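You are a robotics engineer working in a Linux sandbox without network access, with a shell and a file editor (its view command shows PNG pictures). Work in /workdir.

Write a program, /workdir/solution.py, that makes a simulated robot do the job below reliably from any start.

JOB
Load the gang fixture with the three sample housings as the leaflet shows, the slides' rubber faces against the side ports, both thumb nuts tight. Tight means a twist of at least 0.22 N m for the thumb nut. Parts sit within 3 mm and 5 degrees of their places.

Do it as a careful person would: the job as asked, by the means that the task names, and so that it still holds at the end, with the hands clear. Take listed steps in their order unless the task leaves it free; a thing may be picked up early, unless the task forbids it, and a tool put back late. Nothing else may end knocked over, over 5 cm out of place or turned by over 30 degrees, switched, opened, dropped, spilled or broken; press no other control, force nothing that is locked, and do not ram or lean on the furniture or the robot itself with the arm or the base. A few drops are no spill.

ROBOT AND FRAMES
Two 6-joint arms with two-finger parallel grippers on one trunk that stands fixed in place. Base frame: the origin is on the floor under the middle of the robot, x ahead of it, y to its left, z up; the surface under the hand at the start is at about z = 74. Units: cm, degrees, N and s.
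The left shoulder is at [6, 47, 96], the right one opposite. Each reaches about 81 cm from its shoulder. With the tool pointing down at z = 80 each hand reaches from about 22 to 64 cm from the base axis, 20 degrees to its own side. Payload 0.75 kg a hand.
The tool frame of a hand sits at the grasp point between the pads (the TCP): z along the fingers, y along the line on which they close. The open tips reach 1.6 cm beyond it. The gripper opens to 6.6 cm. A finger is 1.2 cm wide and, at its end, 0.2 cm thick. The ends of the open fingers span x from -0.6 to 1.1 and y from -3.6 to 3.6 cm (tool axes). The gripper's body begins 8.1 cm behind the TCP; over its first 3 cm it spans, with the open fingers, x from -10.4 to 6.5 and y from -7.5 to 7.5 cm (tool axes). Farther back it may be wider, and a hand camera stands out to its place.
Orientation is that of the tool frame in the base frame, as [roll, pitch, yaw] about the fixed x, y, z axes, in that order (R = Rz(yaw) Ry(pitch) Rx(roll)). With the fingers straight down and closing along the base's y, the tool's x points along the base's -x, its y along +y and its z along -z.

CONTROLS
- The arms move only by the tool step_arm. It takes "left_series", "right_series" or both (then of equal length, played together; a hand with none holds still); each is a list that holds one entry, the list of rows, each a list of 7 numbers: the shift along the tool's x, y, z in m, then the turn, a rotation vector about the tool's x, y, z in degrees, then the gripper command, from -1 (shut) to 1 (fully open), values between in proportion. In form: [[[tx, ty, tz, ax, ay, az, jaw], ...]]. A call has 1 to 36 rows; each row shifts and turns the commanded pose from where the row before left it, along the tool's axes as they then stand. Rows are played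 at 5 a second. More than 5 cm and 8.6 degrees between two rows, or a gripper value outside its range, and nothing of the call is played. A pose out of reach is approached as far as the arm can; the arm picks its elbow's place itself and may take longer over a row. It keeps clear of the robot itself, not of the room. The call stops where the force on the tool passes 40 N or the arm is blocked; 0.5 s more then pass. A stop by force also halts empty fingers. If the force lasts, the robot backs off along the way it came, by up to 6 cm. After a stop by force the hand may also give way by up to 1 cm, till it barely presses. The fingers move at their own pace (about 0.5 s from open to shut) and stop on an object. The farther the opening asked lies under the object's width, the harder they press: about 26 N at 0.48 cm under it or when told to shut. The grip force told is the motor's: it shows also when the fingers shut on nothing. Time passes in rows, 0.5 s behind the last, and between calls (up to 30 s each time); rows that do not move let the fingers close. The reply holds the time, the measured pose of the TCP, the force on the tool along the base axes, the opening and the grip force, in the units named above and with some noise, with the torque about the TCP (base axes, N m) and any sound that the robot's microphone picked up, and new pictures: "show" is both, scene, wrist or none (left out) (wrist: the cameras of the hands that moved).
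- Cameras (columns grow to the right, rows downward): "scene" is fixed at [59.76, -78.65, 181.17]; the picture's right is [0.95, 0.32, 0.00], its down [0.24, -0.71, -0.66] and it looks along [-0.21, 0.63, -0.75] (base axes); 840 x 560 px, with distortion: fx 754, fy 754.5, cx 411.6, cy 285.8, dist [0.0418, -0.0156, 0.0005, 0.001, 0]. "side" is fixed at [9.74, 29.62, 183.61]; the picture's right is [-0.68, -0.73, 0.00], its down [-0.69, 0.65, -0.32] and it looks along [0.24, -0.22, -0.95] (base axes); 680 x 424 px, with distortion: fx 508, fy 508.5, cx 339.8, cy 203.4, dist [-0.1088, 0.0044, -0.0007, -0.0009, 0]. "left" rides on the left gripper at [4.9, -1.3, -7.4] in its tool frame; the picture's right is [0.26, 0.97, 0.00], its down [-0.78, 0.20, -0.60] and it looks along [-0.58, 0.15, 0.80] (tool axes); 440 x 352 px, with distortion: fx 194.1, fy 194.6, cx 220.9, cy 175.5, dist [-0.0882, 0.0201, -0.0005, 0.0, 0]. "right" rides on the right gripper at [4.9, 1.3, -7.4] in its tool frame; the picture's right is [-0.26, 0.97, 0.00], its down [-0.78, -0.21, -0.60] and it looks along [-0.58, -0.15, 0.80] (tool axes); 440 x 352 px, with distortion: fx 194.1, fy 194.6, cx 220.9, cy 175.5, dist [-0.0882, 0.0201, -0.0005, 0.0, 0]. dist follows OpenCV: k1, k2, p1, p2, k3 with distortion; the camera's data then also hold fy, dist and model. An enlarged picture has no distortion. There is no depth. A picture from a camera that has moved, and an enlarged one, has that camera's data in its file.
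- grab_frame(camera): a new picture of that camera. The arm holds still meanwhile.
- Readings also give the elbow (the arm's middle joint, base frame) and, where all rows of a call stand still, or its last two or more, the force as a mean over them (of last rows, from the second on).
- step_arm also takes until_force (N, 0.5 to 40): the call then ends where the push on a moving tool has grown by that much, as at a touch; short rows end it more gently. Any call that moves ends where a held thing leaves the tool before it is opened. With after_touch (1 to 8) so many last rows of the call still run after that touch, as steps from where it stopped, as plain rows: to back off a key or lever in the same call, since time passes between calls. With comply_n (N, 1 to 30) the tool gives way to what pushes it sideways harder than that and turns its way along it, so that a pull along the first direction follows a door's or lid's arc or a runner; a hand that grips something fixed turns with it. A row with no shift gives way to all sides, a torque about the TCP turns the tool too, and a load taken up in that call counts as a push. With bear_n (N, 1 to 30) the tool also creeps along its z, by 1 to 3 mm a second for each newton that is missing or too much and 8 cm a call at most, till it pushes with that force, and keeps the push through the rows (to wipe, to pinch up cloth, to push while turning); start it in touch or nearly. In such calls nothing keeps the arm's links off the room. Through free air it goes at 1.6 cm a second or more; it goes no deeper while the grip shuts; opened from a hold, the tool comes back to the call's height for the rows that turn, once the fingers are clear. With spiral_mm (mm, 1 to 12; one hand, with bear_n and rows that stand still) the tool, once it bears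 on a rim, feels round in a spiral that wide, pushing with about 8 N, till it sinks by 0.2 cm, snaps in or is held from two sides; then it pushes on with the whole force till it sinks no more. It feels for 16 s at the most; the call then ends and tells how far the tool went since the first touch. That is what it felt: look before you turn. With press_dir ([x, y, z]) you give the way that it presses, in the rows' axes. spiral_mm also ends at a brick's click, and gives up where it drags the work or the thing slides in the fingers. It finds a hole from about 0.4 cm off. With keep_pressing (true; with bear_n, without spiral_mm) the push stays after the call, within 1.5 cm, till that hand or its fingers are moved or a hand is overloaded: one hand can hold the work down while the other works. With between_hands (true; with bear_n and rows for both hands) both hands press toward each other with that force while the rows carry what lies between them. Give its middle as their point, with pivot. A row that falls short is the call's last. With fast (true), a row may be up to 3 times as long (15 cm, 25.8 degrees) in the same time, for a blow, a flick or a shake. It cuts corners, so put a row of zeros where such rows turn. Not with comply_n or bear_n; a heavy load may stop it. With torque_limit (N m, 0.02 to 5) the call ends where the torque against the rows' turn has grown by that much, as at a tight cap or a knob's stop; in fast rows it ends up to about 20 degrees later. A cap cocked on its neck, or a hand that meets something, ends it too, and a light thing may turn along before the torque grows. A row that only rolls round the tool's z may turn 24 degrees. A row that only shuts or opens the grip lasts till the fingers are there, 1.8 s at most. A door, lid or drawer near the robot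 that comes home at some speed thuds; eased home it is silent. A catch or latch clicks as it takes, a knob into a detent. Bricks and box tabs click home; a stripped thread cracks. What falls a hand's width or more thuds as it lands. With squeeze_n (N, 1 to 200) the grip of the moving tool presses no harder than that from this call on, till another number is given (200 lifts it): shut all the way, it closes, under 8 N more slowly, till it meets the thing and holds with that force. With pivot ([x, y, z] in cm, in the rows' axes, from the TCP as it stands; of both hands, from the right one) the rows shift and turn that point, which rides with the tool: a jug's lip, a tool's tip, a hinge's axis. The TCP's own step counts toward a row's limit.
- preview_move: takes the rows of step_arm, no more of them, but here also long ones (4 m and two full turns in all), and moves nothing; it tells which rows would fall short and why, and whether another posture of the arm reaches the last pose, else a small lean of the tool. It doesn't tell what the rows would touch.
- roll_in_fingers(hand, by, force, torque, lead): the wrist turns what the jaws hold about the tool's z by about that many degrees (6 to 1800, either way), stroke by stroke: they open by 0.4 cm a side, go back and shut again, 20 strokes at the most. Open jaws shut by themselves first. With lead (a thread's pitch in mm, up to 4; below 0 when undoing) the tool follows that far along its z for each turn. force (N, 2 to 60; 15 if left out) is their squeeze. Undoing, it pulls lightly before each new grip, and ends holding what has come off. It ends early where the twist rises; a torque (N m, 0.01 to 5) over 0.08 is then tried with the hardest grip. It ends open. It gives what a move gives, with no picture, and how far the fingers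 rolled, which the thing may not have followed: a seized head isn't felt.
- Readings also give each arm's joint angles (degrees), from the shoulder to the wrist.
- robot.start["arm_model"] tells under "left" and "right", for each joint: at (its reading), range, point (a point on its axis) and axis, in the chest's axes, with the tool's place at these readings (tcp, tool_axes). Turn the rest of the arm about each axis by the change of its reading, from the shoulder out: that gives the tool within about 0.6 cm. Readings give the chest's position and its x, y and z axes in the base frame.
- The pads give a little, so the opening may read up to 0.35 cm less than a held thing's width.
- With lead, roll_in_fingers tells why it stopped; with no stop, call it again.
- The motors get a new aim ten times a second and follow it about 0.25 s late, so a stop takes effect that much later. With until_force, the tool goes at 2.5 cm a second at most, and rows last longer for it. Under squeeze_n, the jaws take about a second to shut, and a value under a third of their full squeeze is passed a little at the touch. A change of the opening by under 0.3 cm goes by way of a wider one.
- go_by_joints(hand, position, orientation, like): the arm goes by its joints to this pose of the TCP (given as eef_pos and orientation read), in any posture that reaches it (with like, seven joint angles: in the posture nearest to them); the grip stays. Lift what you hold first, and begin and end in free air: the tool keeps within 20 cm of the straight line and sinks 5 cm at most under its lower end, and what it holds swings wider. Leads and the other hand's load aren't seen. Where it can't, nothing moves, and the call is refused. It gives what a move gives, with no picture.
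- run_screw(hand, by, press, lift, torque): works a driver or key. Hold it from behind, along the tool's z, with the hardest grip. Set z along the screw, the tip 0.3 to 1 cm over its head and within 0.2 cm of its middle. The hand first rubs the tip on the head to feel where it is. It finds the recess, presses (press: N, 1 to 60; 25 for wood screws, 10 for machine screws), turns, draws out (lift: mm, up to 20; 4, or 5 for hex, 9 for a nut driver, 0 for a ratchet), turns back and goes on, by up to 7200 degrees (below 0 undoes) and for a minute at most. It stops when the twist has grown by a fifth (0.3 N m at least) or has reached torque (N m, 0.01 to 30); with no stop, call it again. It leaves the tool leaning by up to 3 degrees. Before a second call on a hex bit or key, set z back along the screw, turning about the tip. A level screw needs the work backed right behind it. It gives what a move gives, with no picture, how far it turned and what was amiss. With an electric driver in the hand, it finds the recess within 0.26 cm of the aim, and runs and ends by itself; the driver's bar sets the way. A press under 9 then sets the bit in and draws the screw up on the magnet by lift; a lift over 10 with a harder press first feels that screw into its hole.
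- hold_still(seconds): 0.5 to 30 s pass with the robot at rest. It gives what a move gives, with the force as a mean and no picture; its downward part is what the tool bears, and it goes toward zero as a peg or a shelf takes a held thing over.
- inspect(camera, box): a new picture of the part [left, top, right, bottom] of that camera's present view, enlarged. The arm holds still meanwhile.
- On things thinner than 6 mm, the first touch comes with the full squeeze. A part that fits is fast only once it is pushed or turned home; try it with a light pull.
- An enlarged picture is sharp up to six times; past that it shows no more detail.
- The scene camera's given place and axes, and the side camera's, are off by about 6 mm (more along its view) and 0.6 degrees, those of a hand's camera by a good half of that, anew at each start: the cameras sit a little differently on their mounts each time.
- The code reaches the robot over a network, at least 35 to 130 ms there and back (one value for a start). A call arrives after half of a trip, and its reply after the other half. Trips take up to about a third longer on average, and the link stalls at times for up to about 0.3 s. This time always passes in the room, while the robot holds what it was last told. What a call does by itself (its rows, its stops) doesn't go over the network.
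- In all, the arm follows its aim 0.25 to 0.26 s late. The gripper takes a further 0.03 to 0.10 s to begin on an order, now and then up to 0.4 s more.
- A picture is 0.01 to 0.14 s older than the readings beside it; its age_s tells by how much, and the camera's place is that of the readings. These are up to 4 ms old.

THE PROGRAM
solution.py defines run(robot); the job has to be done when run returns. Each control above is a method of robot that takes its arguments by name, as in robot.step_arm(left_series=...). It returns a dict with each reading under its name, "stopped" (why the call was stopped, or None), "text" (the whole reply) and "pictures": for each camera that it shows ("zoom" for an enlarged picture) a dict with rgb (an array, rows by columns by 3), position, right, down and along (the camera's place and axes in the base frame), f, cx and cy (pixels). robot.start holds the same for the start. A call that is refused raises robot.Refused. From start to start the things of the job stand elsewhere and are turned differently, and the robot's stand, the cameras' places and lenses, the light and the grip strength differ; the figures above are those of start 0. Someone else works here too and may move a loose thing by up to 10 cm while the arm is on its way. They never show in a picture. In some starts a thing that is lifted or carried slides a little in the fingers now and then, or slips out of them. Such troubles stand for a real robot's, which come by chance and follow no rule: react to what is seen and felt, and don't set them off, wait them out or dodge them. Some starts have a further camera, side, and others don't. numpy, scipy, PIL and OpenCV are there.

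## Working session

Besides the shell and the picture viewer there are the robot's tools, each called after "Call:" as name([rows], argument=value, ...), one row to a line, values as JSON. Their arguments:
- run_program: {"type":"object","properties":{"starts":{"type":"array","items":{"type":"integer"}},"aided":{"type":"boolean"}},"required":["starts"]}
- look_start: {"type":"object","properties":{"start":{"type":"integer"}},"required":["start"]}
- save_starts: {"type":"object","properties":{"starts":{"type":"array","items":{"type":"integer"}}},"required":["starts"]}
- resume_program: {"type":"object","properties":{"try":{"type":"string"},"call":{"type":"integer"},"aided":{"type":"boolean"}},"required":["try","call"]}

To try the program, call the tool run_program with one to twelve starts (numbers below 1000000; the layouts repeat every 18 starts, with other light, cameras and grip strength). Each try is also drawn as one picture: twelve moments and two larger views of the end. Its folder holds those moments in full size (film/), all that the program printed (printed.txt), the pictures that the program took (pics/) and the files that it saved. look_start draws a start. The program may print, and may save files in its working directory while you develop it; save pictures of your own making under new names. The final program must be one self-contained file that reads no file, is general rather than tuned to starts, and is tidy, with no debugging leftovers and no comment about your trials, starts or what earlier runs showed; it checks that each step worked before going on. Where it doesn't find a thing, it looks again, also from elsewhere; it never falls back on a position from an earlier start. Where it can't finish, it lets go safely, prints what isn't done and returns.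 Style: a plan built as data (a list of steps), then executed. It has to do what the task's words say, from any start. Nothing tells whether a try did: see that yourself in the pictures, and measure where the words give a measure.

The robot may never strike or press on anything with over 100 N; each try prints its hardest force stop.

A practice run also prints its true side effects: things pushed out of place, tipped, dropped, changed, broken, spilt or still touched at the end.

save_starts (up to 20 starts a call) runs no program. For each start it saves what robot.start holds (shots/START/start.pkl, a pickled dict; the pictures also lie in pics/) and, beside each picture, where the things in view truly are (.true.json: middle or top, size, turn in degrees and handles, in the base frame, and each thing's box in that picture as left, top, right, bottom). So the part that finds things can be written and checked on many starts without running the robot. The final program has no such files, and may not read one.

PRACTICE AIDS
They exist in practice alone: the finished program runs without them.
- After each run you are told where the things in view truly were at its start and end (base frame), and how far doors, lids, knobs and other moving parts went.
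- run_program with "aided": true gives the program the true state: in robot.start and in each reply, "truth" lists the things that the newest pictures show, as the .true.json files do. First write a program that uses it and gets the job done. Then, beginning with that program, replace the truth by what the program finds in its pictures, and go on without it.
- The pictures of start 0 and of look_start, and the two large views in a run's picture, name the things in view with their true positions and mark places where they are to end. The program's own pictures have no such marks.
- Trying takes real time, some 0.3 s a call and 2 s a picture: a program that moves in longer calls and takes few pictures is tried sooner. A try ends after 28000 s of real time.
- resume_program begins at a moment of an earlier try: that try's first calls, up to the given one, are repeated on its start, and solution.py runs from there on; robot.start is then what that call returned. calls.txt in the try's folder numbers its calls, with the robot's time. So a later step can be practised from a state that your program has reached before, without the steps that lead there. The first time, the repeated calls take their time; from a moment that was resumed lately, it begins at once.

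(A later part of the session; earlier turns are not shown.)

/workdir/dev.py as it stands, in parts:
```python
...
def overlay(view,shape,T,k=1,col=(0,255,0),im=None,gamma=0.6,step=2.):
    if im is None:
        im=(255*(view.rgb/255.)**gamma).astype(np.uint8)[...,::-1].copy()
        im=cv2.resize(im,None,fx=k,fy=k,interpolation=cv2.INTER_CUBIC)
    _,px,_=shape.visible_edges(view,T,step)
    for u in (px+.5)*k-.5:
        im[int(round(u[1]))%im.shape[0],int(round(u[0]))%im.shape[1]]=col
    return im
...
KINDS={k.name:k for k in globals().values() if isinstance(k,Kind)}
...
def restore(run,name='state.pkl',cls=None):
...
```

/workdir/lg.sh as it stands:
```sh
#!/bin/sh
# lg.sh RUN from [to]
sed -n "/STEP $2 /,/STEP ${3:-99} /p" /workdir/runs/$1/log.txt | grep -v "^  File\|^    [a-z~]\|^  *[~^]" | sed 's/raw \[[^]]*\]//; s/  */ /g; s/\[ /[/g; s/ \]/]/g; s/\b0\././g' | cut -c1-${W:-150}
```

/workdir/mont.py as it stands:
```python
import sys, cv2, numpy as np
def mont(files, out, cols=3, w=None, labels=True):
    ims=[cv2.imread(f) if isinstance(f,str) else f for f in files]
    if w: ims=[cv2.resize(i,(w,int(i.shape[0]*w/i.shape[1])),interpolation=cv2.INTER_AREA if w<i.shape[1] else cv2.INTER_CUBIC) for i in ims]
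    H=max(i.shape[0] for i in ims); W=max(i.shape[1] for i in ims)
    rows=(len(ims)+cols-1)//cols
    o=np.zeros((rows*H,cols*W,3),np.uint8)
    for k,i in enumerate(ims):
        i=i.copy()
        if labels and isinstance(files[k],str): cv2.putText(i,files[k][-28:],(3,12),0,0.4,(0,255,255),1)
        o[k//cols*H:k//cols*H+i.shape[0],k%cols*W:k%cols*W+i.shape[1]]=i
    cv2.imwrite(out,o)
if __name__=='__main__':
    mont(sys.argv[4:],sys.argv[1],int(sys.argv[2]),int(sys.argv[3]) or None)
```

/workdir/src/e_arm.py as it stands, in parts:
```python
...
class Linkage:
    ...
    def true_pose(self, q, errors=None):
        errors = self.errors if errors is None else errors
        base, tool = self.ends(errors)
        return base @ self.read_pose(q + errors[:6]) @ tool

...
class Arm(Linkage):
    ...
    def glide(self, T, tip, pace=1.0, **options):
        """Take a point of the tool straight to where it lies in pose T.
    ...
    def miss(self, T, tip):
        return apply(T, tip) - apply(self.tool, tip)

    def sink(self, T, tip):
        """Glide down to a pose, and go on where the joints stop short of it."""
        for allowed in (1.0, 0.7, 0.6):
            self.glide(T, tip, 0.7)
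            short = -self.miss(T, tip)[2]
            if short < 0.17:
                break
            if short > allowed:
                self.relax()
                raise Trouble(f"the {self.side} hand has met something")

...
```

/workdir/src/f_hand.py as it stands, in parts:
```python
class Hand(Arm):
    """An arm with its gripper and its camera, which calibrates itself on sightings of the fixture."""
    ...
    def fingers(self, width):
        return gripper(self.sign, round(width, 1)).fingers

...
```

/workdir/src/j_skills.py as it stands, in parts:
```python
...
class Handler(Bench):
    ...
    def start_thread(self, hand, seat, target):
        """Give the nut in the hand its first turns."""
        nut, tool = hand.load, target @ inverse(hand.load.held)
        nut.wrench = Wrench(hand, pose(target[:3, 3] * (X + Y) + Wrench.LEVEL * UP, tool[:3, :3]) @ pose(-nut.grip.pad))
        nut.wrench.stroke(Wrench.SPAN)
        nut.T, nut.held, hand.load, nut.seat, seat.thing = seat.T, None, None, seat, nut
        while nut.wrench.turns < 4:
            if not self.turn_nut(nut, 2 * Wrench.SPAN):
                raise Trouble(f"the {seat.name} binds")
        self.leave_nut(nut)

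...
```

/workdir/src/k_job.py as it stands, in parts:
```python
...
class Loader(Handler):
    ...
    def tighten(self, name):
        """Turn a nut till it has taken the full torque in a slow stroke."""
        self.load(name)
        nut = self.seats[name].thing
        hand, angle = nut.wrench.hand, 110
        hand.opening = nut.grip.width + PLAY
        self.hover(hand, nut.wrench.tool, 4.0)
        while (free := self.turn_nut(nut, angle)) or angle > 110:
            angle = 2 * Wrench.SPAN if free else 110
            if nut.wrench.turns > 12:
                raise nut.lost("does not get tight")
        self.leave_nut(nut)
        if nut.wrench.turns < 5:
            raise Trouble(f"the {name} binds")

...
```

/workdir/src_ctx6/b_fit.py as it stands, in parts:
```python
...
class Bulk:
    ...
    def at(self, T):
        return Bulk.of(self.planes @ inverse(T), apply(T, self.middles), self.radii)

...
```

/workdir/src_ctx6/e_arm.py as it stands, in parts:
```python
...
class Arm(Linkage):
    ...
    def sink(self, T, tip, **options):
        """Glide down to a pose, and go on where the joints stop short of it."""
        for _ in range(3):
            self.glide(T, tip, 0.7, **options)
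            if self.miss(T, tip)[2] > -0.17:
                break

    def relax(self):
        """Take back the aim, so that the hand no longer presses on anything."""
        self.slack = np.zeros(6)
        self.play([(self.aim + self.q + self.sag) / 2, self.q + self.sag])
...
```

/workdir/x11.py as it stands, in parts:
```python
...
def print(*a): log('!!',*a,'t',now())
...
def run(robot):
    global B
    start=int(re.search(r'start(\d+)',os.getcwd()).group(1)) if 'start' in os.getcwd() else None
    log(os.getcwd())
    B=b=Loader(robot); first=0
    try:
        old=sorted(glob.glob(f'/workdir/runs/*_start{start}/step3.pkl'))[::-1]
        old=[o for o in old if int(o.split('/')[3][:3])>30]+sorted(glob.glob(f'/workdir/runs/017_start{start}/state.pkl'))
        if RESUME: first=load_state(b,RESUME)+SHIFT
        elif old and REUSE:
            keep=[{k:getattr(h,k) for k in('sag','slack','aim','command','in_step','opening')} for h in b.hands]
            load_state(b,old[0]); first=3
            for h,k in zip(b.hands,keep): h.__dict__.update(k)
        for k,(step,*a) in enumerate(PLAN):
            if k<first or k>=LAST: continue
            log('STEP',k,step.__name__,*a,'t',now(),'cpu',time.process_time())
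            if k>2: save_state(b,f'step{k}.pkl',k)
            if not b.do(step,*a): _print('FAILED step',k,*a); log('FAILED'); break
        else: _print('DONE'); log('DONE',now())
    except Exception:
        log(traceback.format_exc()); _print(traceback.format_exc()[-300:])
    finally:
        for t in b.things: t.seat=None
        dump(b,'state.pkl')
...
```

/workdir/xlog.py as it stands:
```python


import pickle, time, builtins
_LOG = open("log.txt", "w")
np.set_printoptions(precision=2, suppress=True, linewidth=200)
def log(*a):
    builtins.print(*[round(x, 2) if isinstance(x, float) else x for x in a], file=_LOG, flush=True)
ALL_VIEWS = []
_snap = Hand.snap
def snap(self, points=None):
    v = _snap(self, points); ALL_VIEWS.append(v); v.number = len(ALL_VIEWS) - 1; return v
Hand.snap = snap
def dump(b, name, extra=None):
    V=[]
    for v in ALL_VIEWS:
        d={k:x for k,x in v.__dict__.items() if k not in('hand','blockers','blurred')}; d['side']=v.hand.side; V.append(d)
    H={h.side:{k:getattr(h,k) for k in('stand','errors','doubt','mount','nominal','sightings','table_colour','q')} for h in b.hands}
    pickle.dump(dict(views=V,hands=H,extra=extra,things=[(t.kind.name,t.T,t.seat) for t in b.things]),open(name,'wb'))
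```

View /workdir/runs/032_start0/film.png

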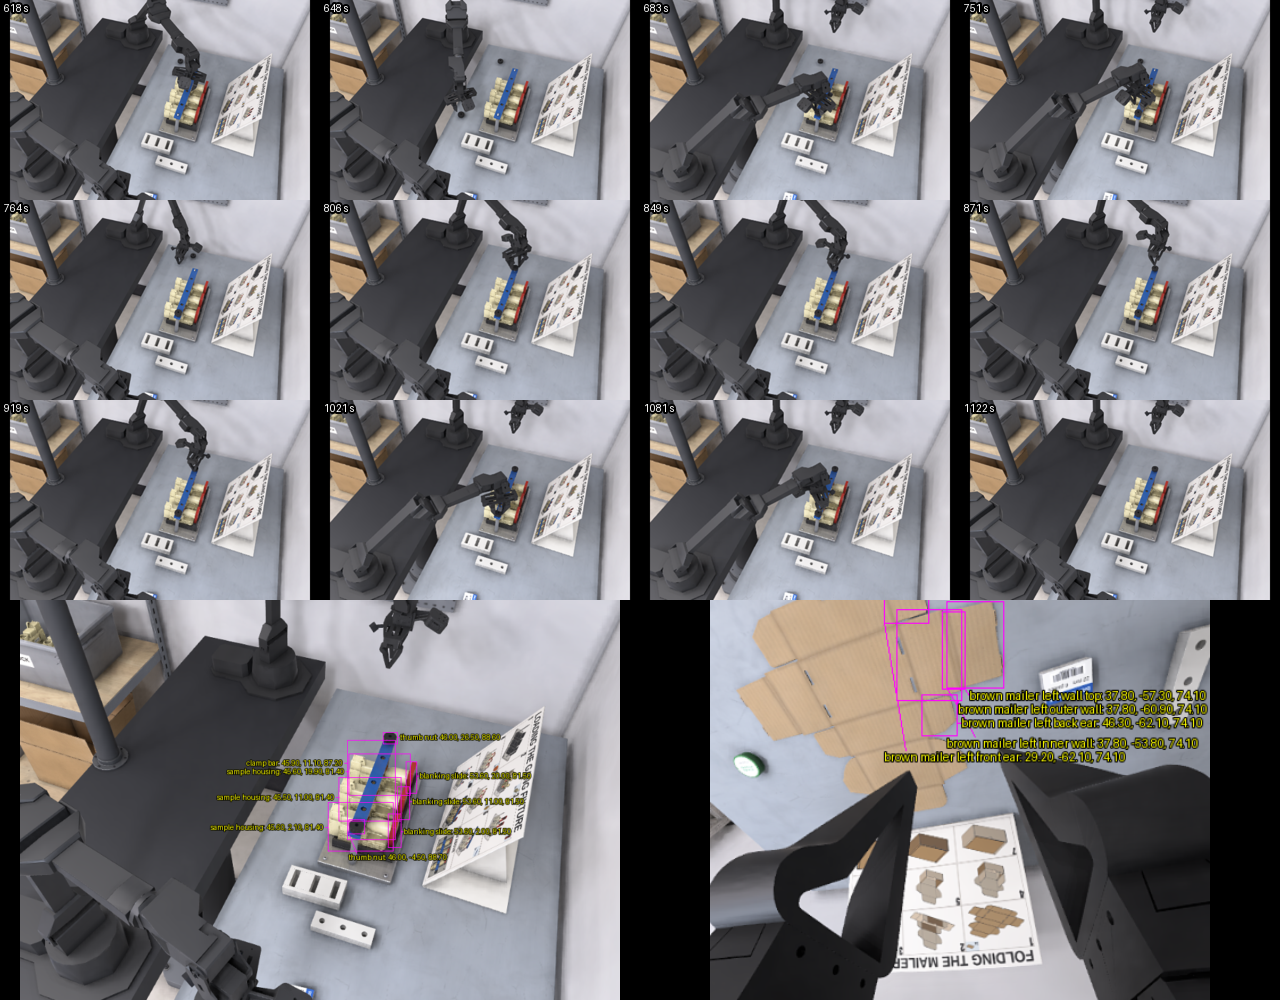

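```bash
cd /workdir && python3 - <<'E'
def sub(f,a,b,n=1):
    s=open(f).read(); assert s.count(a)>=1,(f,a); open(f,'w').write(s.replace(a,b) if n==0 else s.replace(a,b,n))
sub('src/e_arm.py','''        for allowed in (1.0, 0.7, 0.6):
            self.glide(T, tip, 0.7)
            short = -self.miss(T, tip)[2]
            if short < 0.17:
                break
            if short > allowed:
''','''        for _ in range(3):
            self.glide(T, tip, 0.7)
            short = -self.miss(T, tip)[2]
            if short < 0.17:
                break
            log("      short", short, self.upthrust)
            if short > 0.6 and self.upthrust > 12:
''')
sub('src/k_job.py','if nut.wrench.turns < 5:','if nut.wrench.turns < 4:')
sub('src/j_skills.py','while nut.wrench.turns < 4:','while nut.wrench.turns < 4.4:')
E
df -h /workdir | tail -1; du -sh runs; du -sh runs/026_start0 runs/026_start0/*; free -g | head -2; ./build.sh xlog.py x11.py
```

```text
/dev/vda        252G  3.1G   79G   4% /
1.3G	runs
21M	runs/026_start0
               total        used        free      shared  buff/cache   available
Mem:               3           0           3           0           0           3
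```

```bash
cd /workdir && cat show.py; sed -n 60,90p dev.py; cat > xlog.py <<'E'


import pickle, time, builtins, resource
_LOG = open("log.txt", "w")
np.set_printoptions(precision=2, suppress=True, linewidth=200)
def log(*a):
    builtins.print(*[round(x, 2) if isinstance(x, float) else x for x in a], file=_LOG, flush=True)
RECENT, COUNT = [], [0]
_VIEWS = open("views.pkl", "wb")
def flush_views(keep):
    while len(RECENT) > keep:
        v=RECENT.pop(0); d={k:x for k,x in v.__dict__.items() if k not in('hand','blockers','blurred','rgb')}; d['side']=v.hand.side
        d['jpg']=cv2.imencode('.png',v.rgb)[1]; pickle.dump(d,_VIEWS); _VIEWS.flush()
_snap = Hand.snap
def snap(self, points=None):
    flush_views(0)
    v = _snap(self, points); RECENT.append(v); v.number = COUNT[0]; COUNT[0] += 1; return v
Hand.snap = snap
def dump(b, name, extra=None):
    flush_views(0)
    H={h.side:{k:getattr(h,k) for k in('stand','errors','doubt','mount','nominal','sightings','table_colour','q')} for h in b.hands}
    pickle.dump(dict(views=[],hands=H,extra=extra,things=[(t.kind.name,t.T,t.seat) for t in b.things]),open(name,'wb'))
E
sed -i "s/'cpu',time.process_time())/'cpu',time.process_time(),'MB',resource.getrusage(0).ru_maxrss>>10)/" x11.py
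```

```text
from dev import *
import sys
def show(run,nums,out='tmp/show.png',k=1.5,cols=3,name='state.pkl'):
    b=restore(run,name); ims=[]
    for n in nums:
        v=b.views[n]; im=None
        if hasattr(v,'fitted'):
            name_,T0,T1=v.fitted; tool=v.hand.true_pose(v.q); v.blockers=v.hand.fingers(v.width).at(tool)
            im=overlay(v,KINDS[name_].shape,T0,k,(255,0,255),step=5); im=overlay(v,KINDS[name_].shape,T1,k,im=im,step=3)
        else: im=cv2.resize((255*(v.rgb/255.)**.6).astype(np.uint8)[...,::-1].copy(),None,fx=k,fy=k)
        im=cv2.resize(im,(int(440*k),int(352*k))); cv2.putText(im,str(n),(5,20),0,.7,(0,255,255),2); ims.append(im)
    while len(ims)%cols: ims.append(0*ims[0])
    cv2.imwrite(out,np.vstack([np.hstack(ims[i:i+cols]) for i in range(0,len(ims),cols)]))
if __name__=='__main__':
    n=[int(x) for x in sys.argv[2:]]; show(sys.argv[1],n,cols=min(3,len(n)) if len(n)!=4 else 2,k=1.25 if len(n) not in(1,2,4) else 1.6)
    for d in S['views']:
        v=View.__new__(View); v.__dict__.update(d); v.hand=H[d['side']]; v.blurred={}; v.blockers=Bulk(); b.views.append(v)
    b.things=[Thing(KINDS[n],T) for n,T,_ in S['things']]; b.extra=S['extra']
    return b
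FIX={**{s:(47,11) for s in(0,2,8,9,13,15,16)},**{s:(57,1) for s in(1,3,7,11,14)},5:(52,6),10:(52,6),4:(47,6),6:(47,21),12:(42,6),17:(42,6)}
NAMES={'sample housing':(HOUSING,180),'blanking slide':(SLIDE,90),'clamp bar':(BAR,90),'sealing sleeve':(SLEEVE,0),'test nipple':(NIPPLE,0),'thumb nut':(NUT,0)}
def true_things(s):
    from vis import truth
    out=[]; F=np.r_[FIX[s%18],74]
    for t in truth(s%18):
        if t['name'] in NAMES:
            k,y=NAMES[t['name']]; T=pose(np.r_[t['centre'][:2],t['foot_top_z'][0]]-F,rot_z(t['yaw']+y))
            if t.get('tilt',0)>45: T=pose(np.r_[t['centre'][:2],74]-F,rot_z(t['yaw']+90))@k.rests[1]
            out.append(Thing(k,T))
    return out
LEAF={1:(12.26,-10.27,3),4:(15.13,13,0),6:(21.8,-10.8,0),9:(20.17,-9.88,-3),13:(20.55,-8.08,1),17:(16.3,1.67,8),0:(16.8,5.2,-2),2:(24.6,-.2,0),3:(16.2,6.2,7),5:(20.2,1.8,-15),7:(18.5,-9.9,3),8:(22.1,8.3,-5),10:(20.3,7.4,-3),11:(24.4,.8,0),12:(21,-2.5,11),14:(21.1,4.8,-8),15:(20.1,4,-2),16:(18,11.4,7)}
def true_bench(s,cls=None):
    s%=18
    b=(cls or Bench)(FakeRobot()); b.surveyed=True
    for h in b.hands: h.stand=pose(-np.r_[FIX[s],74]); h.q=h.rest.copy()
    TT=true_things(s); sl=np.array([t.T for t in TT if t.kind is SLIDE]); L=LEAF[s]
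    for t in TT:
        if t.T[2,2]<.5: t.T=twisted(t.T,np.r_[0,0,0,0,0,180.],t.middle)
    b.things+=TT+[Thing(LEAFLET,pose([*L[:2],0],rot_z(L[2]))),Thing(SLIDE_HOLDER,pose(sl[:,:3,3].mean(0)*[1,1,0],sl[0,:3,:3])),Thing(NIPPLE_HOLDER,pose([-1.4,-32.1,0] if s==4 else [2,-33,0]))]
    return b
```

Call:
run_program(starts=[1,2,3,4,6,7,11,12,15,17], aided=true)

```text
start 1: the program ran to its end; ended at 886 s after 545 calls; force stops 0; side effects: fx slide is still touched; fx slide does not stay where it was left; picture: runs/033_start1/film.png
truly, at the start (base frame, cm): sample housing middle [67.3, 25.6, 79.2], turned -16.0 degrees; blanking slide middle [50.9, -24.2, 79.9], turned -95.0 degrees; sealing sleeve middle [52.3, -43.2, 74.9], turned 135.0 degrees; test nipple middle [36.7, -5.9, 75.8], turned -167.0 degrees; sample housing middle [60.9, 36.8, 79.2], turned -13.0 degrees; blanking slide middle [55.7, -24.6, 79.9], turned -95.0 degrees; sealing sleeve middle [68.7, -41.8, 74.9], turned 145.0 degrees; test nipple middle [44.9, -36.7, 75.8], turned 54.0 degrees; sample housing middle [57.0, 46.8, 79.2], turned 174.0 degrees; blanking slide middle [60.5, -25.0, 79.9], turned -95.0 degrees; sealing sleeve middle [37.2, -20.3, 74.9], turned -130.0 degrees; test nipple middle [60.8, -19.0, 75.1], turned 9.0 degrees; clamp bar middle [42.0, 0.4, 74.6], turned -88.0 degrees; thumb nut middle [41.3, 28.0, 74.9], turned -116.0 degrees; thumb nut middle [46.1, 35.9, 74.9], turned -27.0 degrees; slide holder middle [55.7, -24.6, 75.5], turned -95.0 degrees
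truly, at the end (base frame, cm): sample housing middle [55.6, 10.0, 81.4], turned -180.0 degrees; blanking slide middle [63.9, 1.1, 93.6], turned -91.0 degrees; sealing sleeve middle [52.3, -43.2, 74.9], turned 135.0 degrees; test nipple middle [36.7, -5.9, 75.8], turned -167.0 degrees; sample housing middle [55.6, 1.0, 81.4], turned 179.0 degrees; blanking slide middle [55.7, -24.6, 79.9], turned -95.0 degrees; sealing sleeve middle [68.7, -41.8, 74.9], turned 145.0 degrees; test nipple middle [44.9, -36.7, 75.8], turned 54.0 degrees; sample housing middle [55.6, -7.9, 81.4], turned 180.0 degrees; blanking slide middle [60.5, -25.0, 79.9], turned -95.0 degrees; sealing sleeve middle [37.2, -20.3, 74.9], turned -130.0 degrees; test nipple middle [60.8, -19.0, 75.1], turned 9.0 degrees; clamp bar middle [44.0, 19.3, 74.6], turned -120.0 degrees; thumb nut middle [41.3, 28.0, 74.9], turned -116.0 degrees; thumb nut middle [46.1, 35.9, 74.9], turned -27.0 degrees; leaflet middle [78.8, -8.7, 87.3], turned -87.0 degrees
truly, parts that move: brown mailer left inner wall turns from 90 (shut) to 0 (open) degrees: 0 at the start, 0 to 0 on the way, 0 at the end
FAILED step 9 middle slide

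start 2: the program ran to its end; ended at 583 s after 397 calls; force stops 0; side effects: none; picture: runs/033_start2/film.png
truly, at the start (base frame, cm): sample housing middle [56.6, 33.7, 79.2], turned 176.0 degrees; blanking slide middle [39.1, -15.3, 79.9], turned -89.0 degrees; sealing sleeve middle [63.8, -14.6, 74.9], turned 129.0 degrees; test nipple middle [67.4, -25.5, 75.8], turned -118.0 degrees; sample housing middle [55.8, 41.4, 79.2], turned 177.0 degrees; blanking slide middle [43.9, -15.2, 79.9], turned -89.0 degrees; sealing sleeve middle [27.1, -14.6, 74.9], turned 22.0 degrees; test nipple middle [64.6, -3.2, 75.8], turned 43.0 degrees; sample housing middle [42.3, 54.6, 79.2], turned 174.0 degrees; blanking slide middle [48.7, -15.1, 79.9], turned -89.0 degrees; sealing sleeve middle [32.6, -22.6, 74.9], turned 138.0 degrees; test nipple middle [38.2, -30.9, 75.8], turned -173.0 degrees; clamp bar middle [33.0, 0.9, 74.6], turned -91.0 degrees; thumb nut middle [34.3, 31.1, 74.9], turned -37.0 degrees; thumb nut middle [33.6, 39.3, 74.9], turned 30.0 degrees; slide holder middle [44.0, -15.2, 75.5], turned -89.0 degrees
truly, at the end (base frame, cm): sample housing middle [45.4, 11.1, 81.4], turned 180.0 degrees; blanking slide middle [53.6, 11.0, 81.5], turned -90.0 degrees; sealing sleeve middle [46.0, 11.0, 84.3], turned 160.0 degrees; test nipple middle [46.0, 11.0, 85.8], turned -57.0 degrees; sample housing middle [45.5, 2.0, 81.4], turned 179.0 degrees; blanking slide middle [53.6, 20.0, 81.5], turned -90.0 degrees; sealing sleeve middle [46.1, 20.0, 84.3], turned 111.0 degrees; test nipple middle [68.9, 4.5, 75.1], turned -29.0 degrees; sample housing middle [45.6, 19.9, 81.4], turned -180.0 degrees; blanking slide middle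 [53.6, 2.0, 81.5], turned -90.0 degrees; sealing sleeve middle [46.0, 2.0, 84.3], turned -72.0 degrees; test nipple middle [46.1, 19.9, 85.8], turned -97.0 degrees; clamp bar middle [28.2, 9.8, 74.6], turned -90.0 degrees; thumb nut middle [34.3, 31.1, 74.9], turned -37.0 degrees; thumb nut middle [33.6, 39.3, 74.9], turned 30.0 degrees; slide holder middle [44.0, -15.2, 75.5], turned -89.0 degrees
truly, parts that move: brown mailer left wall top turns from 90 (shut) to 0 (open) degrees: 0 at the start, 0 to 0 on the way, 0 at the end
FAILED step 17 right nipple

start 3: the program ran to its end; ended at 273 s after 194 calls; force stops 0; side effects: fx slide is still touched; picture: runs/033_start3/film.png
truly, at the start (base frame, cm): sample housing middle [61.3, 22.7, 79.2], turned 154.0 degrees; blanking slide middle [43.0, -24.3, 79.9], turned -81.0 degrees; sealing sleeve middle [36.0, -8.1, 74.9], turned 8.0 degrees; test nipple middle [65.1, -22.9, 75.8], turned -76.0 degrees; sample housing middle [55.5, 35.1, 79.2], turned 180.0 degrees; blanking slide middle [47.7, -23.6, 79.9], turned -81.0 degrees; sealing sleeve middle [37.2, 6.1, 74.9], turned 137.0 degrees; test nipple middle [52.0, -42.9, 75.8], turned 164.0 degrees; sample housing middle [63.5, 44.2, 79.2], turned -175.0 degrees; blanking slide middle [52.5, -22.9, 79.9], turned -81.0 degrees; sealing sleeve middle [36.3, -29.2, 74.9], turned 163.0 degrees; test nipple middle [67.4, -38.0, 75.8], turned 66.0 degrees; clamp bar middle [43.0, 1.0, 74.6], turned -90.0 degrees; thumb nut middle [37.9, 23.2, 74.9], turned 5.0 degrees; thumb nut middle [42.6, 41.1, 74.9], turned -105.0 degrees; brown mailer left front ear middle [39.2, -72.1, 74.1], turned to -0.0 degrees (shut 90.0, open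 0.0)
truly, at the end (base frame, cm): sample housing middle [55.6, -8.0, 81.4], turned -180.0 degrees; blanking slide middle [43.0, -24.3, 79.9], turned -81.0 degrees; sealing sleeve middle [36.0, -8.1, 74.9], turned 8.0 degrees; test nipple middle [65.1, -22.9, 75.8], turned -76.0 degrees; sample housing middle [55.6, 9.9, 81.4], turned 180.0 degrees; blanking slide middle [62.9, 1.3, 93.8], turned -89.0 degrees; sealing sleeve middle [37.2, 6.1, 74.9], turned 137.0 degrees; test nipple middle [52.0, -42.9, 75.8], turned 164.0 degrees; sample housing middle [55.6, 0.9, 81.4], turned -180.0 degrees; blanking slide middle [52.5, -22.9, 79.9], turned -81.0 degrees; sealing sleeve middle [36.3, -29.2, 74.9], turned 163.0 degrees; test nipple middle [67.4, -38.0, 75.8], turned 66.0 degrees; clamp bar middle [44.0, 11.7, 74.6], turned -90.0 degrees; thumb nut middle [37.9, 23.2, 74.9], turned 5.0 degrees; thumb nut middle [42.6, 41.1, 74.9], turned -105.0 degrees; leaflet middle [82.9, 8.4, 87.3], turned -83.0 degrees
truly, parts that move: brown mailer left front ear turns from 90 (shut) to 0 (open) degrees: -0 at the start, -0 to -0 on the way, -0 at the end; brown mailer left inner wall turns from 90 (shut) to 0 (open) degrees: 0 at the start, 0 to 0 on the way, 0 at the end
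FAILED step 9 middle slide

start 4: the program ran to its end; ended at 596 s after 380 calls; force stops 0; side effects: fx slide is still touched; picture: runs/033_start4/film.png
truly, at the start (base frame, cm): sample housing middle [50.1, 30.3, 79.2], turned 172.0 degrees; blanking slide middle [38.9, -18.4, 79.9], turned -83.0 degrees; sealing sleeve middle [60.7, -30.3, 74.9], turned 43.0 degrees; test nipple middle [50.5, -25.8, 76.6], turned 45.0 degrees; sample housing middle [49.4, 38.8, 79.2], turned 177.0 degrees; blanking slide middle [43.6, -17.8, 79.9], turned -83.0 degrees; sealing sleeve middle [59.1, -14.6, 74.9], turned -105.0 degrees; test nipple middle [35.8, -24.7, 75.8], turned -82.0 degrees; sample housing middle [40.7, 49.2, 79.2], turned -163.0 degrees; blanking slide middle [48.4, -17.2, 79.9], turned -83.0 degrees; sealing sleeve middle [27.7, 2.6, 74.9], turned 7.0 degrees; test nipple middle [34.4, -29.2, 75.8], turned 1.0 degrees; clamp bar middle [32.6, 9.3, 74.6], turned 90.0 degrees; thumb nut middle [29.3, 31.6, 74.9], turned -124.0 degrees; thumb nut middle [28.1, 42.1, 74.9], turned -7.0 degrees; slide holder middle [43.7, -17.8, 75.5], turned -83.0 degrees
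truly, at the end (base frame, cm): sample housing middle [45.6, -3.0, 81.4], turned 180.0 degrees; blanking slide middle [53.6, 6.0, 81.5], turned -90.0 degrees; sealing sleeve middle [60.7, -30.3, 74.9], turned 43.0 degrees; test nipple middle [50.5, -25.8, 76.6], turned 45.0 degrees; sample housing middle [45.5, 6.0, 81.4], turned -180.0 degrees; blanking slide middle [53.6, 15.0, 81.5], turned -90.0 degrees; sealing sleeve middle [59.1, -14.6, 74.9], turned -105.0 degrees; test nipple middle [35.8, -24.7, 75.8], turned -82.0 degrees; sample housing middle [45.5, 14.9, 81.4], turned 180.0 degrees; blanking slide middle [53.4, -3.0, 93.8], turned -90.0 degrees; sealing sleeve middle [27.7, 2.6, 74.9], turned 7.0 degrees; test nipple middle [34.4, -29.2, 75.8], turned 1.0 degrees; clamp bar middle [34.0, 22.9, 74.6], turned 75.0 degrees; thumb nut middle [29.3, 31.6, 74.9], turned -124.0 degrees; thumb nut middle [28.1, 42.1, 74.9], turned -7.0 degrees; slide holder middle [43.7, -17.8, 75.5], turned -83.0 degrees
truly, parts that move: brown mailer left inner wall turns from 90 (shut) to 0 (open) degrees: 0 at the start, 0 to 0 on the way, 0 at the end
FAILED step 11 right slide

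start 6: the program ran to its end; ended at 1180 s after 644 calls; force stops 0; side effects: none; picture: runs/033_start6/film.png
truly, at the start (base frame, cm): sample housing middle [52.9, 45.2, 79.2], turned 170.0 degrees; blanking slide middle [37.2, -4.6, 79.9], turned -81.0 degrees; sealing sleeve middle [41.1, -17.3, 74.9], turned -74.0 degrees; test nipple middle [30.7, 0.3, 75.8], turned 149.0 degrees; sample housing middle [50.3, 55.4, 79.2], turned 174.0 degrees; blanking slide middle [41.9, -3.9, 79.9], turned -81.0 degrees; sealing sleeve middle [61.2, -18.3, 74.9], turned 91.0 degrees; test nipple middle [61.2, -8.6, 75.8], turned -55.0 degrees; sample housing middle [38.7, 65.3, 79.2], turned -18.0 degrees; blanking slide middle [46.7, -3.1, 79.9], turned -81.0 degrees; sealing sleeve middle [37.0, -22.6, 74.9], turned -33.0 degrees; test nipple middle [62.5, 5.5, 75.8], turned 88.0 degrees; clamp bar middle [24.6, 2.3, 74.6], turned -85.0 degrees; thumb nut middle [27.0, 29.5, 74.9], turned -127.0 degrees; thumb nut middle [36.1, 47.1, 74.9], turned 180.0 degrees; slide holder middle [42.0, -3.8, 75.5], turned -81.0 degrees
truly, at the end (base frame, cm): sample housing middle [45.6, 12.1, 81.4], turned 180.0 degrees; blanking slide middle [53.6, 21.0, 81.5], turned -90.0 degrees; sealing sleeve middle [46.1, 29.9, 84.2], turned 46.0 degrees; test nipple middle [46.0, 29.9, 85.8], turned 179.0 degrees; sample housing middle [45.5, 21.0, 81.4], turned 180.0 degrees; blanking slide middle [53.6, 30.0, 81.5], turned -90.0 degrees; sealing sleeve middle [46.1, 12.1, 84.3], turned 134.0 degrees; test nipple middle [46.1, 12.1, 85.8], turned -11.0 degrees; sample housing middle [45.6, 29.9, 81.4], turned -179.0 degrees; blanking slide middle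 [53.6, 12.0, 81.5], turned -90.0 degrees; sealing sleeve middle [46.0, 21.1, 84.3], turned 87.0 degrees; test nipple middle [46.0, 21.1, 85.8], turned -121.0 degrees; clamp bar middle [45.9, 21.1, 87.1], turned -90.0 degrees; thumb nut middle [46.0, 36.5, 88.6], turned -84.0 degrees; thumb nut middle [46.0, 5.5, 88.7], turned 169.0 degrees; brown mailer middle [37.8, -63.0, 74.1], turned -90.0 degrees
truly, parts that move: brown mailer left back ear turns from 90 (shut) to 0 (open) degrees: 0 at the start, 0 to 0 on the way, 0 at the end
DONE

start 7: the program ran to its end; ended at 175 s after 128 calls; force stops 0; side effects: none; picture: runs/033_start7/film.png
truly, at the start (base frame, cm): sample housing middle [71.2, 22.2, 79.2], turned 169.0 degrees; blanking slide middle [51.9, -22.0, 79.9], turned -92.0 degrees; sealing sleeve middle [38.9, -41.0, 74.9], turned -138.0 degrees; test nipple middle [45.6, -22.4, 75.8], turned -75.0 degrees; sample housing middle [62.5, 31.0, 79.2], turned 175.0 degrees; blanking slide middle [56.7, -22.1, 79.9], turned -92.0 degrees; sealing sleeve middle [46.1, -17.8, 74.9], turned -7.0 degrees; test nipple middle [37.3, -30.4, 75.8], turned -106.0 degrees; sample housing middle [60.7, 41.8, 79.2], turned 160.0 degrees; blanking slide middle [61.5, -22.2, 79.9], turned -92.0 degrees; sealing sleeve middle [45.5, -35.3, 74.9], turned 156.0 degrees; test nipple middle [37.8, -16.8, 75.8], turned -74.0 degrees; clamp bar middle [41.3, 4.8, 74.6], turned 97.0 degrees; thumb nut middle [40.8, 26.8, 74.9], turned -54.0 degrees; thumb nut middle [40.5, 41.9, 74.9], turned 175.0 degrees; slide holder middle [56.7, -22.1, 75.5], turned -92.0 degrees
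truly, at the end (base frame, cm): sample housing middle [55.6, -7.9, 81.4], turned 180.0 degrees; blanking slide middle [51.9, -22.0, 79.9], turned -92.0 degrees; sealing sleeve middle [38.9, -41.0, 74.9], turned -138.0 degrees; test nipple middle [45.6, -22.4, 75.8], turned -75.0 degrees; sample housing middle [55.6, 1.0, 81.9], turned -180.0 degrees; blanking slide middle [56.7, -22.1, 79.9], turned -92.0 degrees; sealing sleeve middle [46.1, -17.8, 74.9], turned -7.0 degrees; test nipple middle [37.3, -30.4, 75.8], turned -106.0 degrees; sample housing middle [47.5, 31.9, 76.5], turned 135.0 degrees; blanking slide middle [61.5, -22.2, 79.9], turned -92.0 degrees; sealing sleeve middle [45.5, -35.3, 74.9], turned 156.0 degrees; test nipple middle [37.8, -16.8, 75.8], turned -74.0 degrees; clamp bar middle [38.0, 4.4, 74.6], turned 90.0 degrees; thumb nut middle [40.8, 26.8, 74.9], turned -54.0 degrees; thumb nut middle [40.5, 41.9, 74.9], turned 175.0 degrees; brown mailer left inner wall middle [47.8, -63.8, 74.1], turned to 0.0 degrees (shut 90.0, open 0.0)
truly, parts that move: brown mailer left inner wall turns from 90 (shut) to 0 (open) degrees: 0 at the start, 0 to 0 on the way, 0 at the end
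FAILED step 8 left housing

start 11: the program ran to its end; ended at 272 s after 205 calls; force stops 0; side effects: fx slide is still touched; picture: runs/033_start11/film.png
truly, at the start (base frame, cm): sample housing middle [56.1, 24.1, 79.2], turned -157.0 degrees; blanking slide middle [54.3, -23.9, 79.9], turned -97.0 degrees; sealing sleeve middle [47.6, -42.1, 74.9], turned -86.0 degrees; test nipple middle [57.8, -43.1, 75.8], turned 166.0 degrees; sample housing middle [59.0, 34.3, 79.2], turned 177.0 degrees; blanking slide middle [59.0, -24.5, 79.9], turned -97.0 degrees; sealing sleeve middle [43.8, -27.3, 74.9], turned -106.0 degrees; test nipple middle [36.8, -22.4, 75.8], turned -64.0 degrees; sample housing middle [61.4, 46.4, 79.2], turned 180.0 degrees; blanking slide middle [63.8, -25.0, 79.9], turned -97.0 degrees; sealing sleeve middle [71.5, -18.1, 74.9], turned 127.0 degrees; test nipple middle [72.3, -23.0, 75.8], turned 105.0 degrees; clamp bar middle [39.1, 6.3, 74.6], turned -94.0 degrees; thumb nut middle [47.9, 36.4, 74.9], turned 175.0 degrees; thumb nut middle [39.7, 33.7, 74.9], turned -128.0 degrees
truly, at the end (base frame, cm): sample housing middle [55.6, 10.0, 81.4], turned 180.0 degrees; blanking slide middle [63.1, 1.1, 94.4], turned -92.0 degrees; sealing sleeve middle [47.6, -42.1, 74.9], turned -86.0 degrees; test nipple middle [57.8, -43.1, 75.8], turned 166.0 degrees; sample housing middle [55.5, 1.0, 81.4], turned -180.0 degrees; blanking slide middle [59.0, -24.5, 79.9], turned -97.0 degrees; sealing sleeve middle [43.8, -27.3, 74.9], turned -106.0 degrees; test nipple middle [36.8, -22.4, 75.8], turned -64.0 degrees; sample housing middle [55.6, -8.1, 81.4], turned 180.0 degrees; blanking slide middle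 [63.8, -25.0, 79.9], turned -97.0 degrees; test nipple middle [72.3, -23.0, 75.8], turned 105.0 degrees; clamp bar middle [39.1, 6.3, 74.6], turned -94.0 degrees; thumb nut middle [47.9, 36.4, 74.9], turned 175.0 degrees; thumb nut middle [39.7, 33.7, 74.9], turned -128.0 degrees; brown mailer left inner wall middle [47.8, -63.8, 74.1], turned to 0.0 degrees (shut 90.0, open 0.0); leaflet middle [91.1, 1.8, 87.3], turned -91.0 degrees
truly, parts that move: brown mailer left inner wall turns from 90 (shut) to 0 (open) degrees: 0 at the start, 0 to 0 on the way, 0 at the end
FAILED step 9 middle slide

start 12: the program ran to its end; ended at 417 s after 309 calls; force stops 0; side effects: fx sleeve is still touched; picture: runs/033_start12/film.png
truly, at the start (base frame, cm): sample housing middle [50.0, 30.0, 79.2], turned -178.0 degrees; blanking slide middle [37.2, -19.8, 79.9], turned -83.0 degrees; sealing sleeve middle [54.2, -17.4, 74.9], turned 50.0 degrees; test nipple middle [28.6, -34.4, 75.8], turned 22.0 degrees; sample housing middle [51.5, 39.2, 79.2], turned 178.0 degrees; blanking slide middle [42.0, -19.3, 79.9], turned -83.0 degrees; sealing sleeve middle [62.8, -21.9, 74.9], turned -89.0 degrees; test nipple middle [27.6, -28.3, 75.8], turned -143.0 degrees; sample housing middle [46.7, 49.3, 79.2], turned -6.0 degrees; blanking slide middle [46.7, -18.7, 79.9], turned -83.0 degrees; sealing sleeve middle [30.2, -13.1, 74.9], turned -151.0 degrees; test nipple middle [33.9, -34.4, 75.8], turned 116.0 degrees; clamp bar middle [24.4, 14.6, 74.6], turned -73.0 degrees; thumb nut middle [37.2, 33.7, 74.9], turned 116.0 degrees; thumb nut middle [27.2, 37.0, 74.9], turned -108.0 degrees; slide holder middle [42.0, -19.2, 75.5], turned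 -83.0 degrees
truly, at the end (base frame, cm): sample housing middle [40.4, 6.0, 81.4], turned 180.0 degrees; blanking slide middle [48.6, -3.0, 81.5], turned -89.0 degrees; sealing sleeve middle [41.1, 5.9, 88.1], turned 51.0 degrees; test nipple middle [28.6, -34.4, 75.8], turned 22.0 degrees; sample housing middle [40.4, -3.0, 81.4], turned -180.0 degrees; blanking slide middle [48.6, 15.0, 81.5], turned -90.0 degrees; sealing sleeve middle [62.8, -21.9, 74.9], turned -89.0 degrees; test nipple middle [27.6, -28.3, 75.8], turned -143.0 degrees; sample housing middle [40.6, 15.0, 81.4], turned -180.0 degrees; blanking slide middle [48.6, 6.0, 81.5], turned -90.0 degrees; sealing sleeve middle [41.1, 14.9, 84.3], turned -61.0 degrees; test nipple middle [33.9, -34.4, 75.8], turned 116.0 degrees; clamp bar middle [29.0, 26.1, 74.6], turned -105.0 degrees; thumb nut middle [37.2, 33.7, 74.9], turned 116.0 degrees; thumb nut middle [27.2, 37.0, 74.9], turned -108.0 degrees; slide holder middle [42.0, -19.3, 75.5], turned -83.0 degrees
FAILED step 13 middle sleeve

start 15: the program ran to its end; ended at 1022 s after 592 calls; force stops 0; side effects: none; picture: runs/033_start15/film.png
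truly, at the start (base frame, cm): sample housing middle [48.1, 34.3, 79.2], turned 176.0 degrees; blanking slide middle [42.9, -13.2, 79.9], turned -86.0 degrees; sealing sleeve middle [64.8, -10.5, 74.9], turned -145.0 degrees; test nipple middle [36.7, -16.6, 75.8], turned -97.0 degrees; sample housing middle [49.6, 43.2, 79.2], turned -172.0 degrees; blanking slide middle [47.7, -12.8, 79.9], turned -86.0 degrees; sealing sleeve middle [43.4, -33.5, 74.9], turned -6.0 degrees; test nipple middle [31.4, 0.2, 75.8], turned -60.0 degrees; sample housing middle [38.5, 52.6, 79.2], turned 171.0 degrees; blanking slide middle [52.5, -12.5, 79.9], turned -86.0 degrees; sealing sleeve middle [29.0, -12.9, 74.9], turned 15.0 degrees; test nipple middle [60.1, -5.5, 75.8], turned 104.0 degrees; clamp bar middle [34.8, 21.6, 74.6], turned -87.0 degrees; thumb nut middle [27.9, 34.9, 74.9], turned 123.0 degrees; thumb nut middle [30.4, 43.4, 74.9], turned -113.0 degrees; slide holder middle [47.7, -12.8, 75.5], turned -86.0 degrees
truly, at the end (base frame, cm): sample housing middle [45.5, 11.0, 81.4], turned 180.0 degrees; blanking slide middle [53.6, 11.0, 81.5], turned -90.0 degrees; sealing sleeve middle [45.9, 1.9, 84.3], turned -162.0 degrees; test nipple middle [46.0, 2.0, 85.8], turned -157.0 degrees; sample housing middle [45.4, 1.9, 81.4], turned -180.0 degrees; blanking slide middle [53.6, 20.0, 81.5], turned -90.0 degrees; sealing sleeve middle [46.0, 11.1, 84.3], turned -123.0 degrees; test nipple middle [46.1, 19.9, 85.8], turned -62.0 degrees; sample housing middle [45.5, 20.0, 81.4], turned -180.0 degrees; blanking slide middle [53.6, 2.0, 81.5], turned -90.0 degrees; sealing sleeve middle [46.0, 19.9, 84.2], turned 90.0 degrees; test nipple middle [46.0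, 11.1, 85.8], turned 117.0 degrees; clamp bar middle [45.9, 11.1, 87.2], turned -90.0 degrees; thumb nut middle [46.0, -4.5, 88.7], turned 34.0 degrees; thumb nut middle [46.0, 26.5, 88.6], turned -66.0 degrees; brown mailer left wall top middle [37.8, -57.3, 74.1], turned to 0.0 degrees (shut 90.0, open 0.0)
truly, parts that move: brown mailer left wall top turns from 90 (shut) to 0 (open) degrees: 0 at the start, 0 to 0 on the way, 0 at the end
DONE

start 17: the program ran to its end; ended at 579 s after 360 calls; force stops 0; side effects: fx sleeve is still touched; picture: runs/033_start17/film.png
truly, at the start (base frame, cm): sample housing middle [44.2, 31.0, 79.2], turned -175.0 degrees; blanking slide middle [39.7, -19.6, 79.9], turned -82.0 degrees; sealing sleeve middle [35.0, -33.1, 74.9], turned -160.0 degrees; test nipple middle [29.3, -20.8, 75.9], turned -58.0 degrees; sample housing middle [48.3, 38.8, 79.2], turned 177.0 degrees; blanking slide middle [44.5, -18.9, 79.9], turned -82.0 degrees; sealing sleeve middle [60.9, -20.8, 74.9], turned 102.0 degrees; test nipple middle [52.2, -9.4, 75.8], turned 62.0 degrees; sample housing middle [55.1, 49.1, 79.2], turned 155.0 degrees; blanking slide middle [49.2, -18.2, 79.9], turned -82.0 degrees; sealing sleeve middle [61.1, -26.5, 74.9], turned 84.0 degrees; test nipple middle [32.1, -19.9, 75.1], turned 105.0 degrees; clamp bar middle [23.4, 7.4, 74.6], turned -80.0 degrees; thumb nut middle [28.1, 32.4, 74.9], turned 77.0 degrees; thumb nut middle [31.3, 40.5, 74.9], turned 0.0 degrees; slide holder middle [44.5, -18.9, 75.5], turned -82.0 degrees
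truly, at the end (base frame, cm): sample housing middle [40.4, 15.0, 81.4], turned -180.0 degrees; blanking slide middle [48.6, -3.0, 81.5], turned -90.0 degrees; sealing sleeve middle [40.9, 15.0, 84.3], turned 51.0 degrees; test nipple middle [29.3, -20.8, 75.9], turned -58.0 degrees; sample housing middle [40.5, 6.0, 81.4], turned 180.0 degrees; blanking slide middle [48.6, 15.0, 81.5], turned -90.0 degrees; sealing sleeve middle [60.9, -20.8, 74.9], turned 102.0 degrees; test nipple middle [52.2, -9.4, 75.8], turned 62.0 degrees; sample housing middle [40.4, -3.0, 81.4], turned 180.0 degrees; blanking slide middle [48.6, 6.0, 81.5], turned -90.0 degrees; sealing sleeve middle [41.1, 6.0, 88.5], turned 85.0 degrees; test nipple middle [32.1, -19.9, 75.1], turned 105.0 degrees; clamp bar middle [25.8, 2.1, 74.6], turned -90.0 degrees; thumb nut middle [28.1, 32.4, 74.9], turned 77.0 degrees; thumb nut middle [31.3, 40.5, 74.9], turned 0.0 degrees; leaflet middle [68.1, 8.7, 87.3], turned -81.0 degrees
FAILED step 13 middle sleeve
```

```bash
cd /workdir; sort -k4 -n tmp/mem.txt | tail -2; for s in 1 2 3 4 6 7 11 12 15 17; do echo "== $s $(grep STEP runs/033_start$s/log.txt | tail -1)"; grep '!!' runs/033_start$s/log.txt | cut -c4-90 | sed 's/ t .*//' | uniq -c; done
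```

```text
04:19:58 Mem: 3984 1893 1834 13 482 2091 1.06 1.78 1.02 3/159 6853
04:16:58 Mem: 3984 2226 1518 13 464 1758 4.51 2.44 1.02 8/165 6797
== 1 STEP 9 load middle slide t 657.4 cpu 99.28 MB 258
      1 load: the housing is not seen in the fingers
      1 load: the housing has slid in the fingers
      4 load: a slide was missed
      4 load: the seat of the middle slide is not seen
== 2 STEP 17 load right nipple t 546.9 cpu 53.73 MB 1055
      1 fetch: a nipple is not where it was
      8 load: no way to bring a nipple to its seat
== 3 STEP 9 load middle slide t 168.0 cpu 11.08 MB 133
      8 load: the seat of the middle slide is not seen
== 4 STEP 11 load right slide t 420.7 cpu 108.17 MB 1006
      1 load: the slide has slid in the fingers
      7 load: the seat of the right slide is not seen
== 6 STEP 25 park t 1174.6 cpu 111.89 MB 555
== 7 STEP 8 load left housing t 130.4 cpu 10.6 MB 179
      1 load: the left arm was stopped: stopped in row 9 (left hand): the held thing left the t
      1 a housing has left the fingers
      7 load: no way to bring a housing to its seat
== 11 STEP 9 load middle slide t 174.3 cpu 12.16 MB 254
      8 load: the seat of the middle slide is not seen
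== 12 STEP 13 load middle sleeve t 366.8 cpu 31.43 MB 963
      8 load: the seat of the middle sleeve is not seen
== 15 STEP 25 park t 1012.1 cpu 58.05 MB 1086
== 17 STEP 13 load middle sleeve t 528.0 cpu 101.67 MB 1217
      8 load: the seat of the middle sleeve is not seen
```

```bash
cd /workdir && for x in "1 9" "3 9" "4 11" "11 9" "12 13" "17 13"; do set -- $x; echo "=== $1"; W=130 ./lg.sh 033_start$1 $2 | grep -v "candidate\|TRUTH" | awk '/seat of/{n++} n<1' | tail -9; done
```

```text
=== 1
 width 1.14 4.54 [-.19 -.13 -.06]
!! load: a slide was missed t 831.4
 carry right slide [-12.48 -14.7 .] to middle slide [6.65 . 2.2] tilt 56 w 4.54 cost 18.97 t 845.4
 look 93 slide 0 [-.08 .04 -.1 .02 -.01 .14] .83 240 .82
 line up [.02 .08 .1]
 width 4.17 4.54 [.14 .01 .08]
 look 94 slide 0 [.1 -.07 .06 .58 .18 -.29] .75 285 3.25
 look 95 fixture 0 [. . . . . .] .0 0 .0
 look 95 fixture 1 [. . . . . .] .0 0 .0
=== 3
 set down [.1 .13 .05]
 look 21 slide 0 [-.2 -.04 -.04 .04 -.1 -.08] .7 425 .78
 carry left slide [-14.69 -14.53 -.04] to middle slide [6.65 . 2.2] tilt 48 w 4.54 cost 13.39 t 184.1
 look 22 slide 0 [.25 .09 .11 -.2 -.03 -1.78] .7 361 3.15
 line up [.04 -.04 .07]
 width 4.34 4.54 [-.04 -.03 .09]
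 look 23 slide 0 [.04 .03 .1 -.92 .35 .79] .77 294 3.27
 look 24 fixture 0 [. . . . . .] .0 0 .0
 look 24 fixture 1 [. . . . . .] .0 0 .0
=== 4
 insert .9 [.01 .03 -2.56] [-5.9, -10.2, -1.0]
 insert .9 [-.26 .01 -2.52] [4.4, 2.9, 7.2]
 look 61 slide 0 [-.06 -. .02 .11 .08 -.05] .52 161 .28
 look 61 slide 1 [.41 .04 -.1 -.47 6.29 .29] .82 237 1.1
!! load: the slide has slid in the fingers t 566.8
 carry right slide [5.93 -9.16 13.96] to right slide [6.65 -9. 2.2] tilt 36 w 4.38 cost 4.45 t 569.3
 look 62 slide 0 [. -. -. -.02 .03 .02] .81 236 .01
 look 63 fixture 0 [. . . . . .] .0 0 .0
 look 63 fixture 1 [. . . . . .] .0 0 .0
=== 11
 set down [-.06 -.03 .04]
 look 20 slide 0 [-.1 -.09 -.06 -.09 -.11 .22] .74 386 .79
 carry left slide [-16.09 -14.6 -.06] to middle slide [6.65 . 2.2] tilt 52 w 4.54 cost 13.99 t 187.0
 look 21 slide 0 [.12 -. .19 -.08 .06 1.34] .58 238 3.34
 line up [-.06 -.02 -.07]
 width 4.45 4.54 [-.15 -.03 -.1]
 look 22 slide 0 [.08 .01 -.02 -.57 .19 .38] .63 201 1.24
 look 23 fixture 0 [. . . . . .] .0 0 .0
 look 23 fixture 1 [. . . . . .] .0 0 .0
=== 12
STEP 13 load middle sleeve t 366.8 cpu 31.43 MB 963
 carry right sleeve [12.16 -23.38 .] to middle sleeve [-.97 . 9.29] tilt 20 w 2.8 cost 1.73 t 339.7
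 look 36 sleeve 0 [-.01 -.01 -.08 -.01 .01 -.] .95 328 .43
 line up [-.01 -.15 -.11]
 width 2.66 2.8 [-.04 -.07 .]
 look 37 sleeve 0 [-. -.03 .08 -.01 -.05 .03] .85 281 .46
 look 38 housing 0 [-.11 .28 .01 .05 -.01 .66] .39 181 5.3
 look 38 housing 1 [-.15 -.48 .06 .19 -.02 -1.18] .35 169 2.53
=== 17
STEP 13 load middle sleeve t 528.0 cpu 101.67 MB 1217
 carry right sleeve [19.19 -32.49 .] to middle sleeve [-.97 . 9.29] tilt 20 w 2.8 cost 2.0 t 528.0
 look 60 sleeve 0 [-.13 -.11 -.1 . -. .] .98 327 .95
 line up [.12 -.02 .05]
 width 2.63 2.8 [-.02 -.09 .05]
 look 61 sleeve 0 [.1 .01 .06 .02 -.11 .01] .81 253 .76
 look 62 housing 0 [-.01 .2 -. .02 .01 .23] .3 147 2.02
 look 62 housing 1 [-.1 -.43 .17 .02 .03 -1.39] .38 209 2.8
```

```bash
cd /workdir && cat > show.py <<'E'
from dev import *
import sys
def show(items,out='tmp/show.png'):
    ims=[]; cache_={}; n=len(items); cols=min(3,n) if n!=4 else 2; k=1.0 if n not in(1,2,4) else 1.45
    for run,num in items:
        if run not in cache_: cache_[run]=restore(run)
        v=cache_[run].views[num]; im=None; kk=k*440/v.size[0]
        if hasattr(v,'fitted'):
            name_,T0,T1=v.fitted; tool=v.hand.true_pose(v.q); v.blockers=v.hand.fingers(v.width).at(tool)
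            im=overlay(v,KINDS[name_].shape,T0,kk,(255,0,255),step=5/kk); im=overlay(v,KINDS[name_].shape,T1,kk,im=im,step=3/kk)
        else: im=cv2.resize((255*(v.rgb/255.)**.6).astype(np.uint8)[...,::-1].copy(),None,fx=kk,fy=kk)
        im=cv2.resize(im,(int(440*k),int(352*k))); cv2.putText(im,f'{run[9:]}:{num}',(5,20),0,.7,(0,255,255),2); ims.append(im)
    while len(ims)%cols: ims.append(0*ims[0])
    cv2.imwrite(out,np.vstack([np.hstack(ims[i:i+cols]) for i in range(0,len(ims),cols)]))
if __name__=='__main__':
    items=[]
    for a in sys.argv[1:]:
        if 'start' in a: run=a
        else: items.append((run,int(a)))
    show(items)
E
python3 show.py 033_start1 95 033_start3 24 033_start4 63 033_start11 23 033_start12 38 033_start17 62
```

```text
(no output)
```

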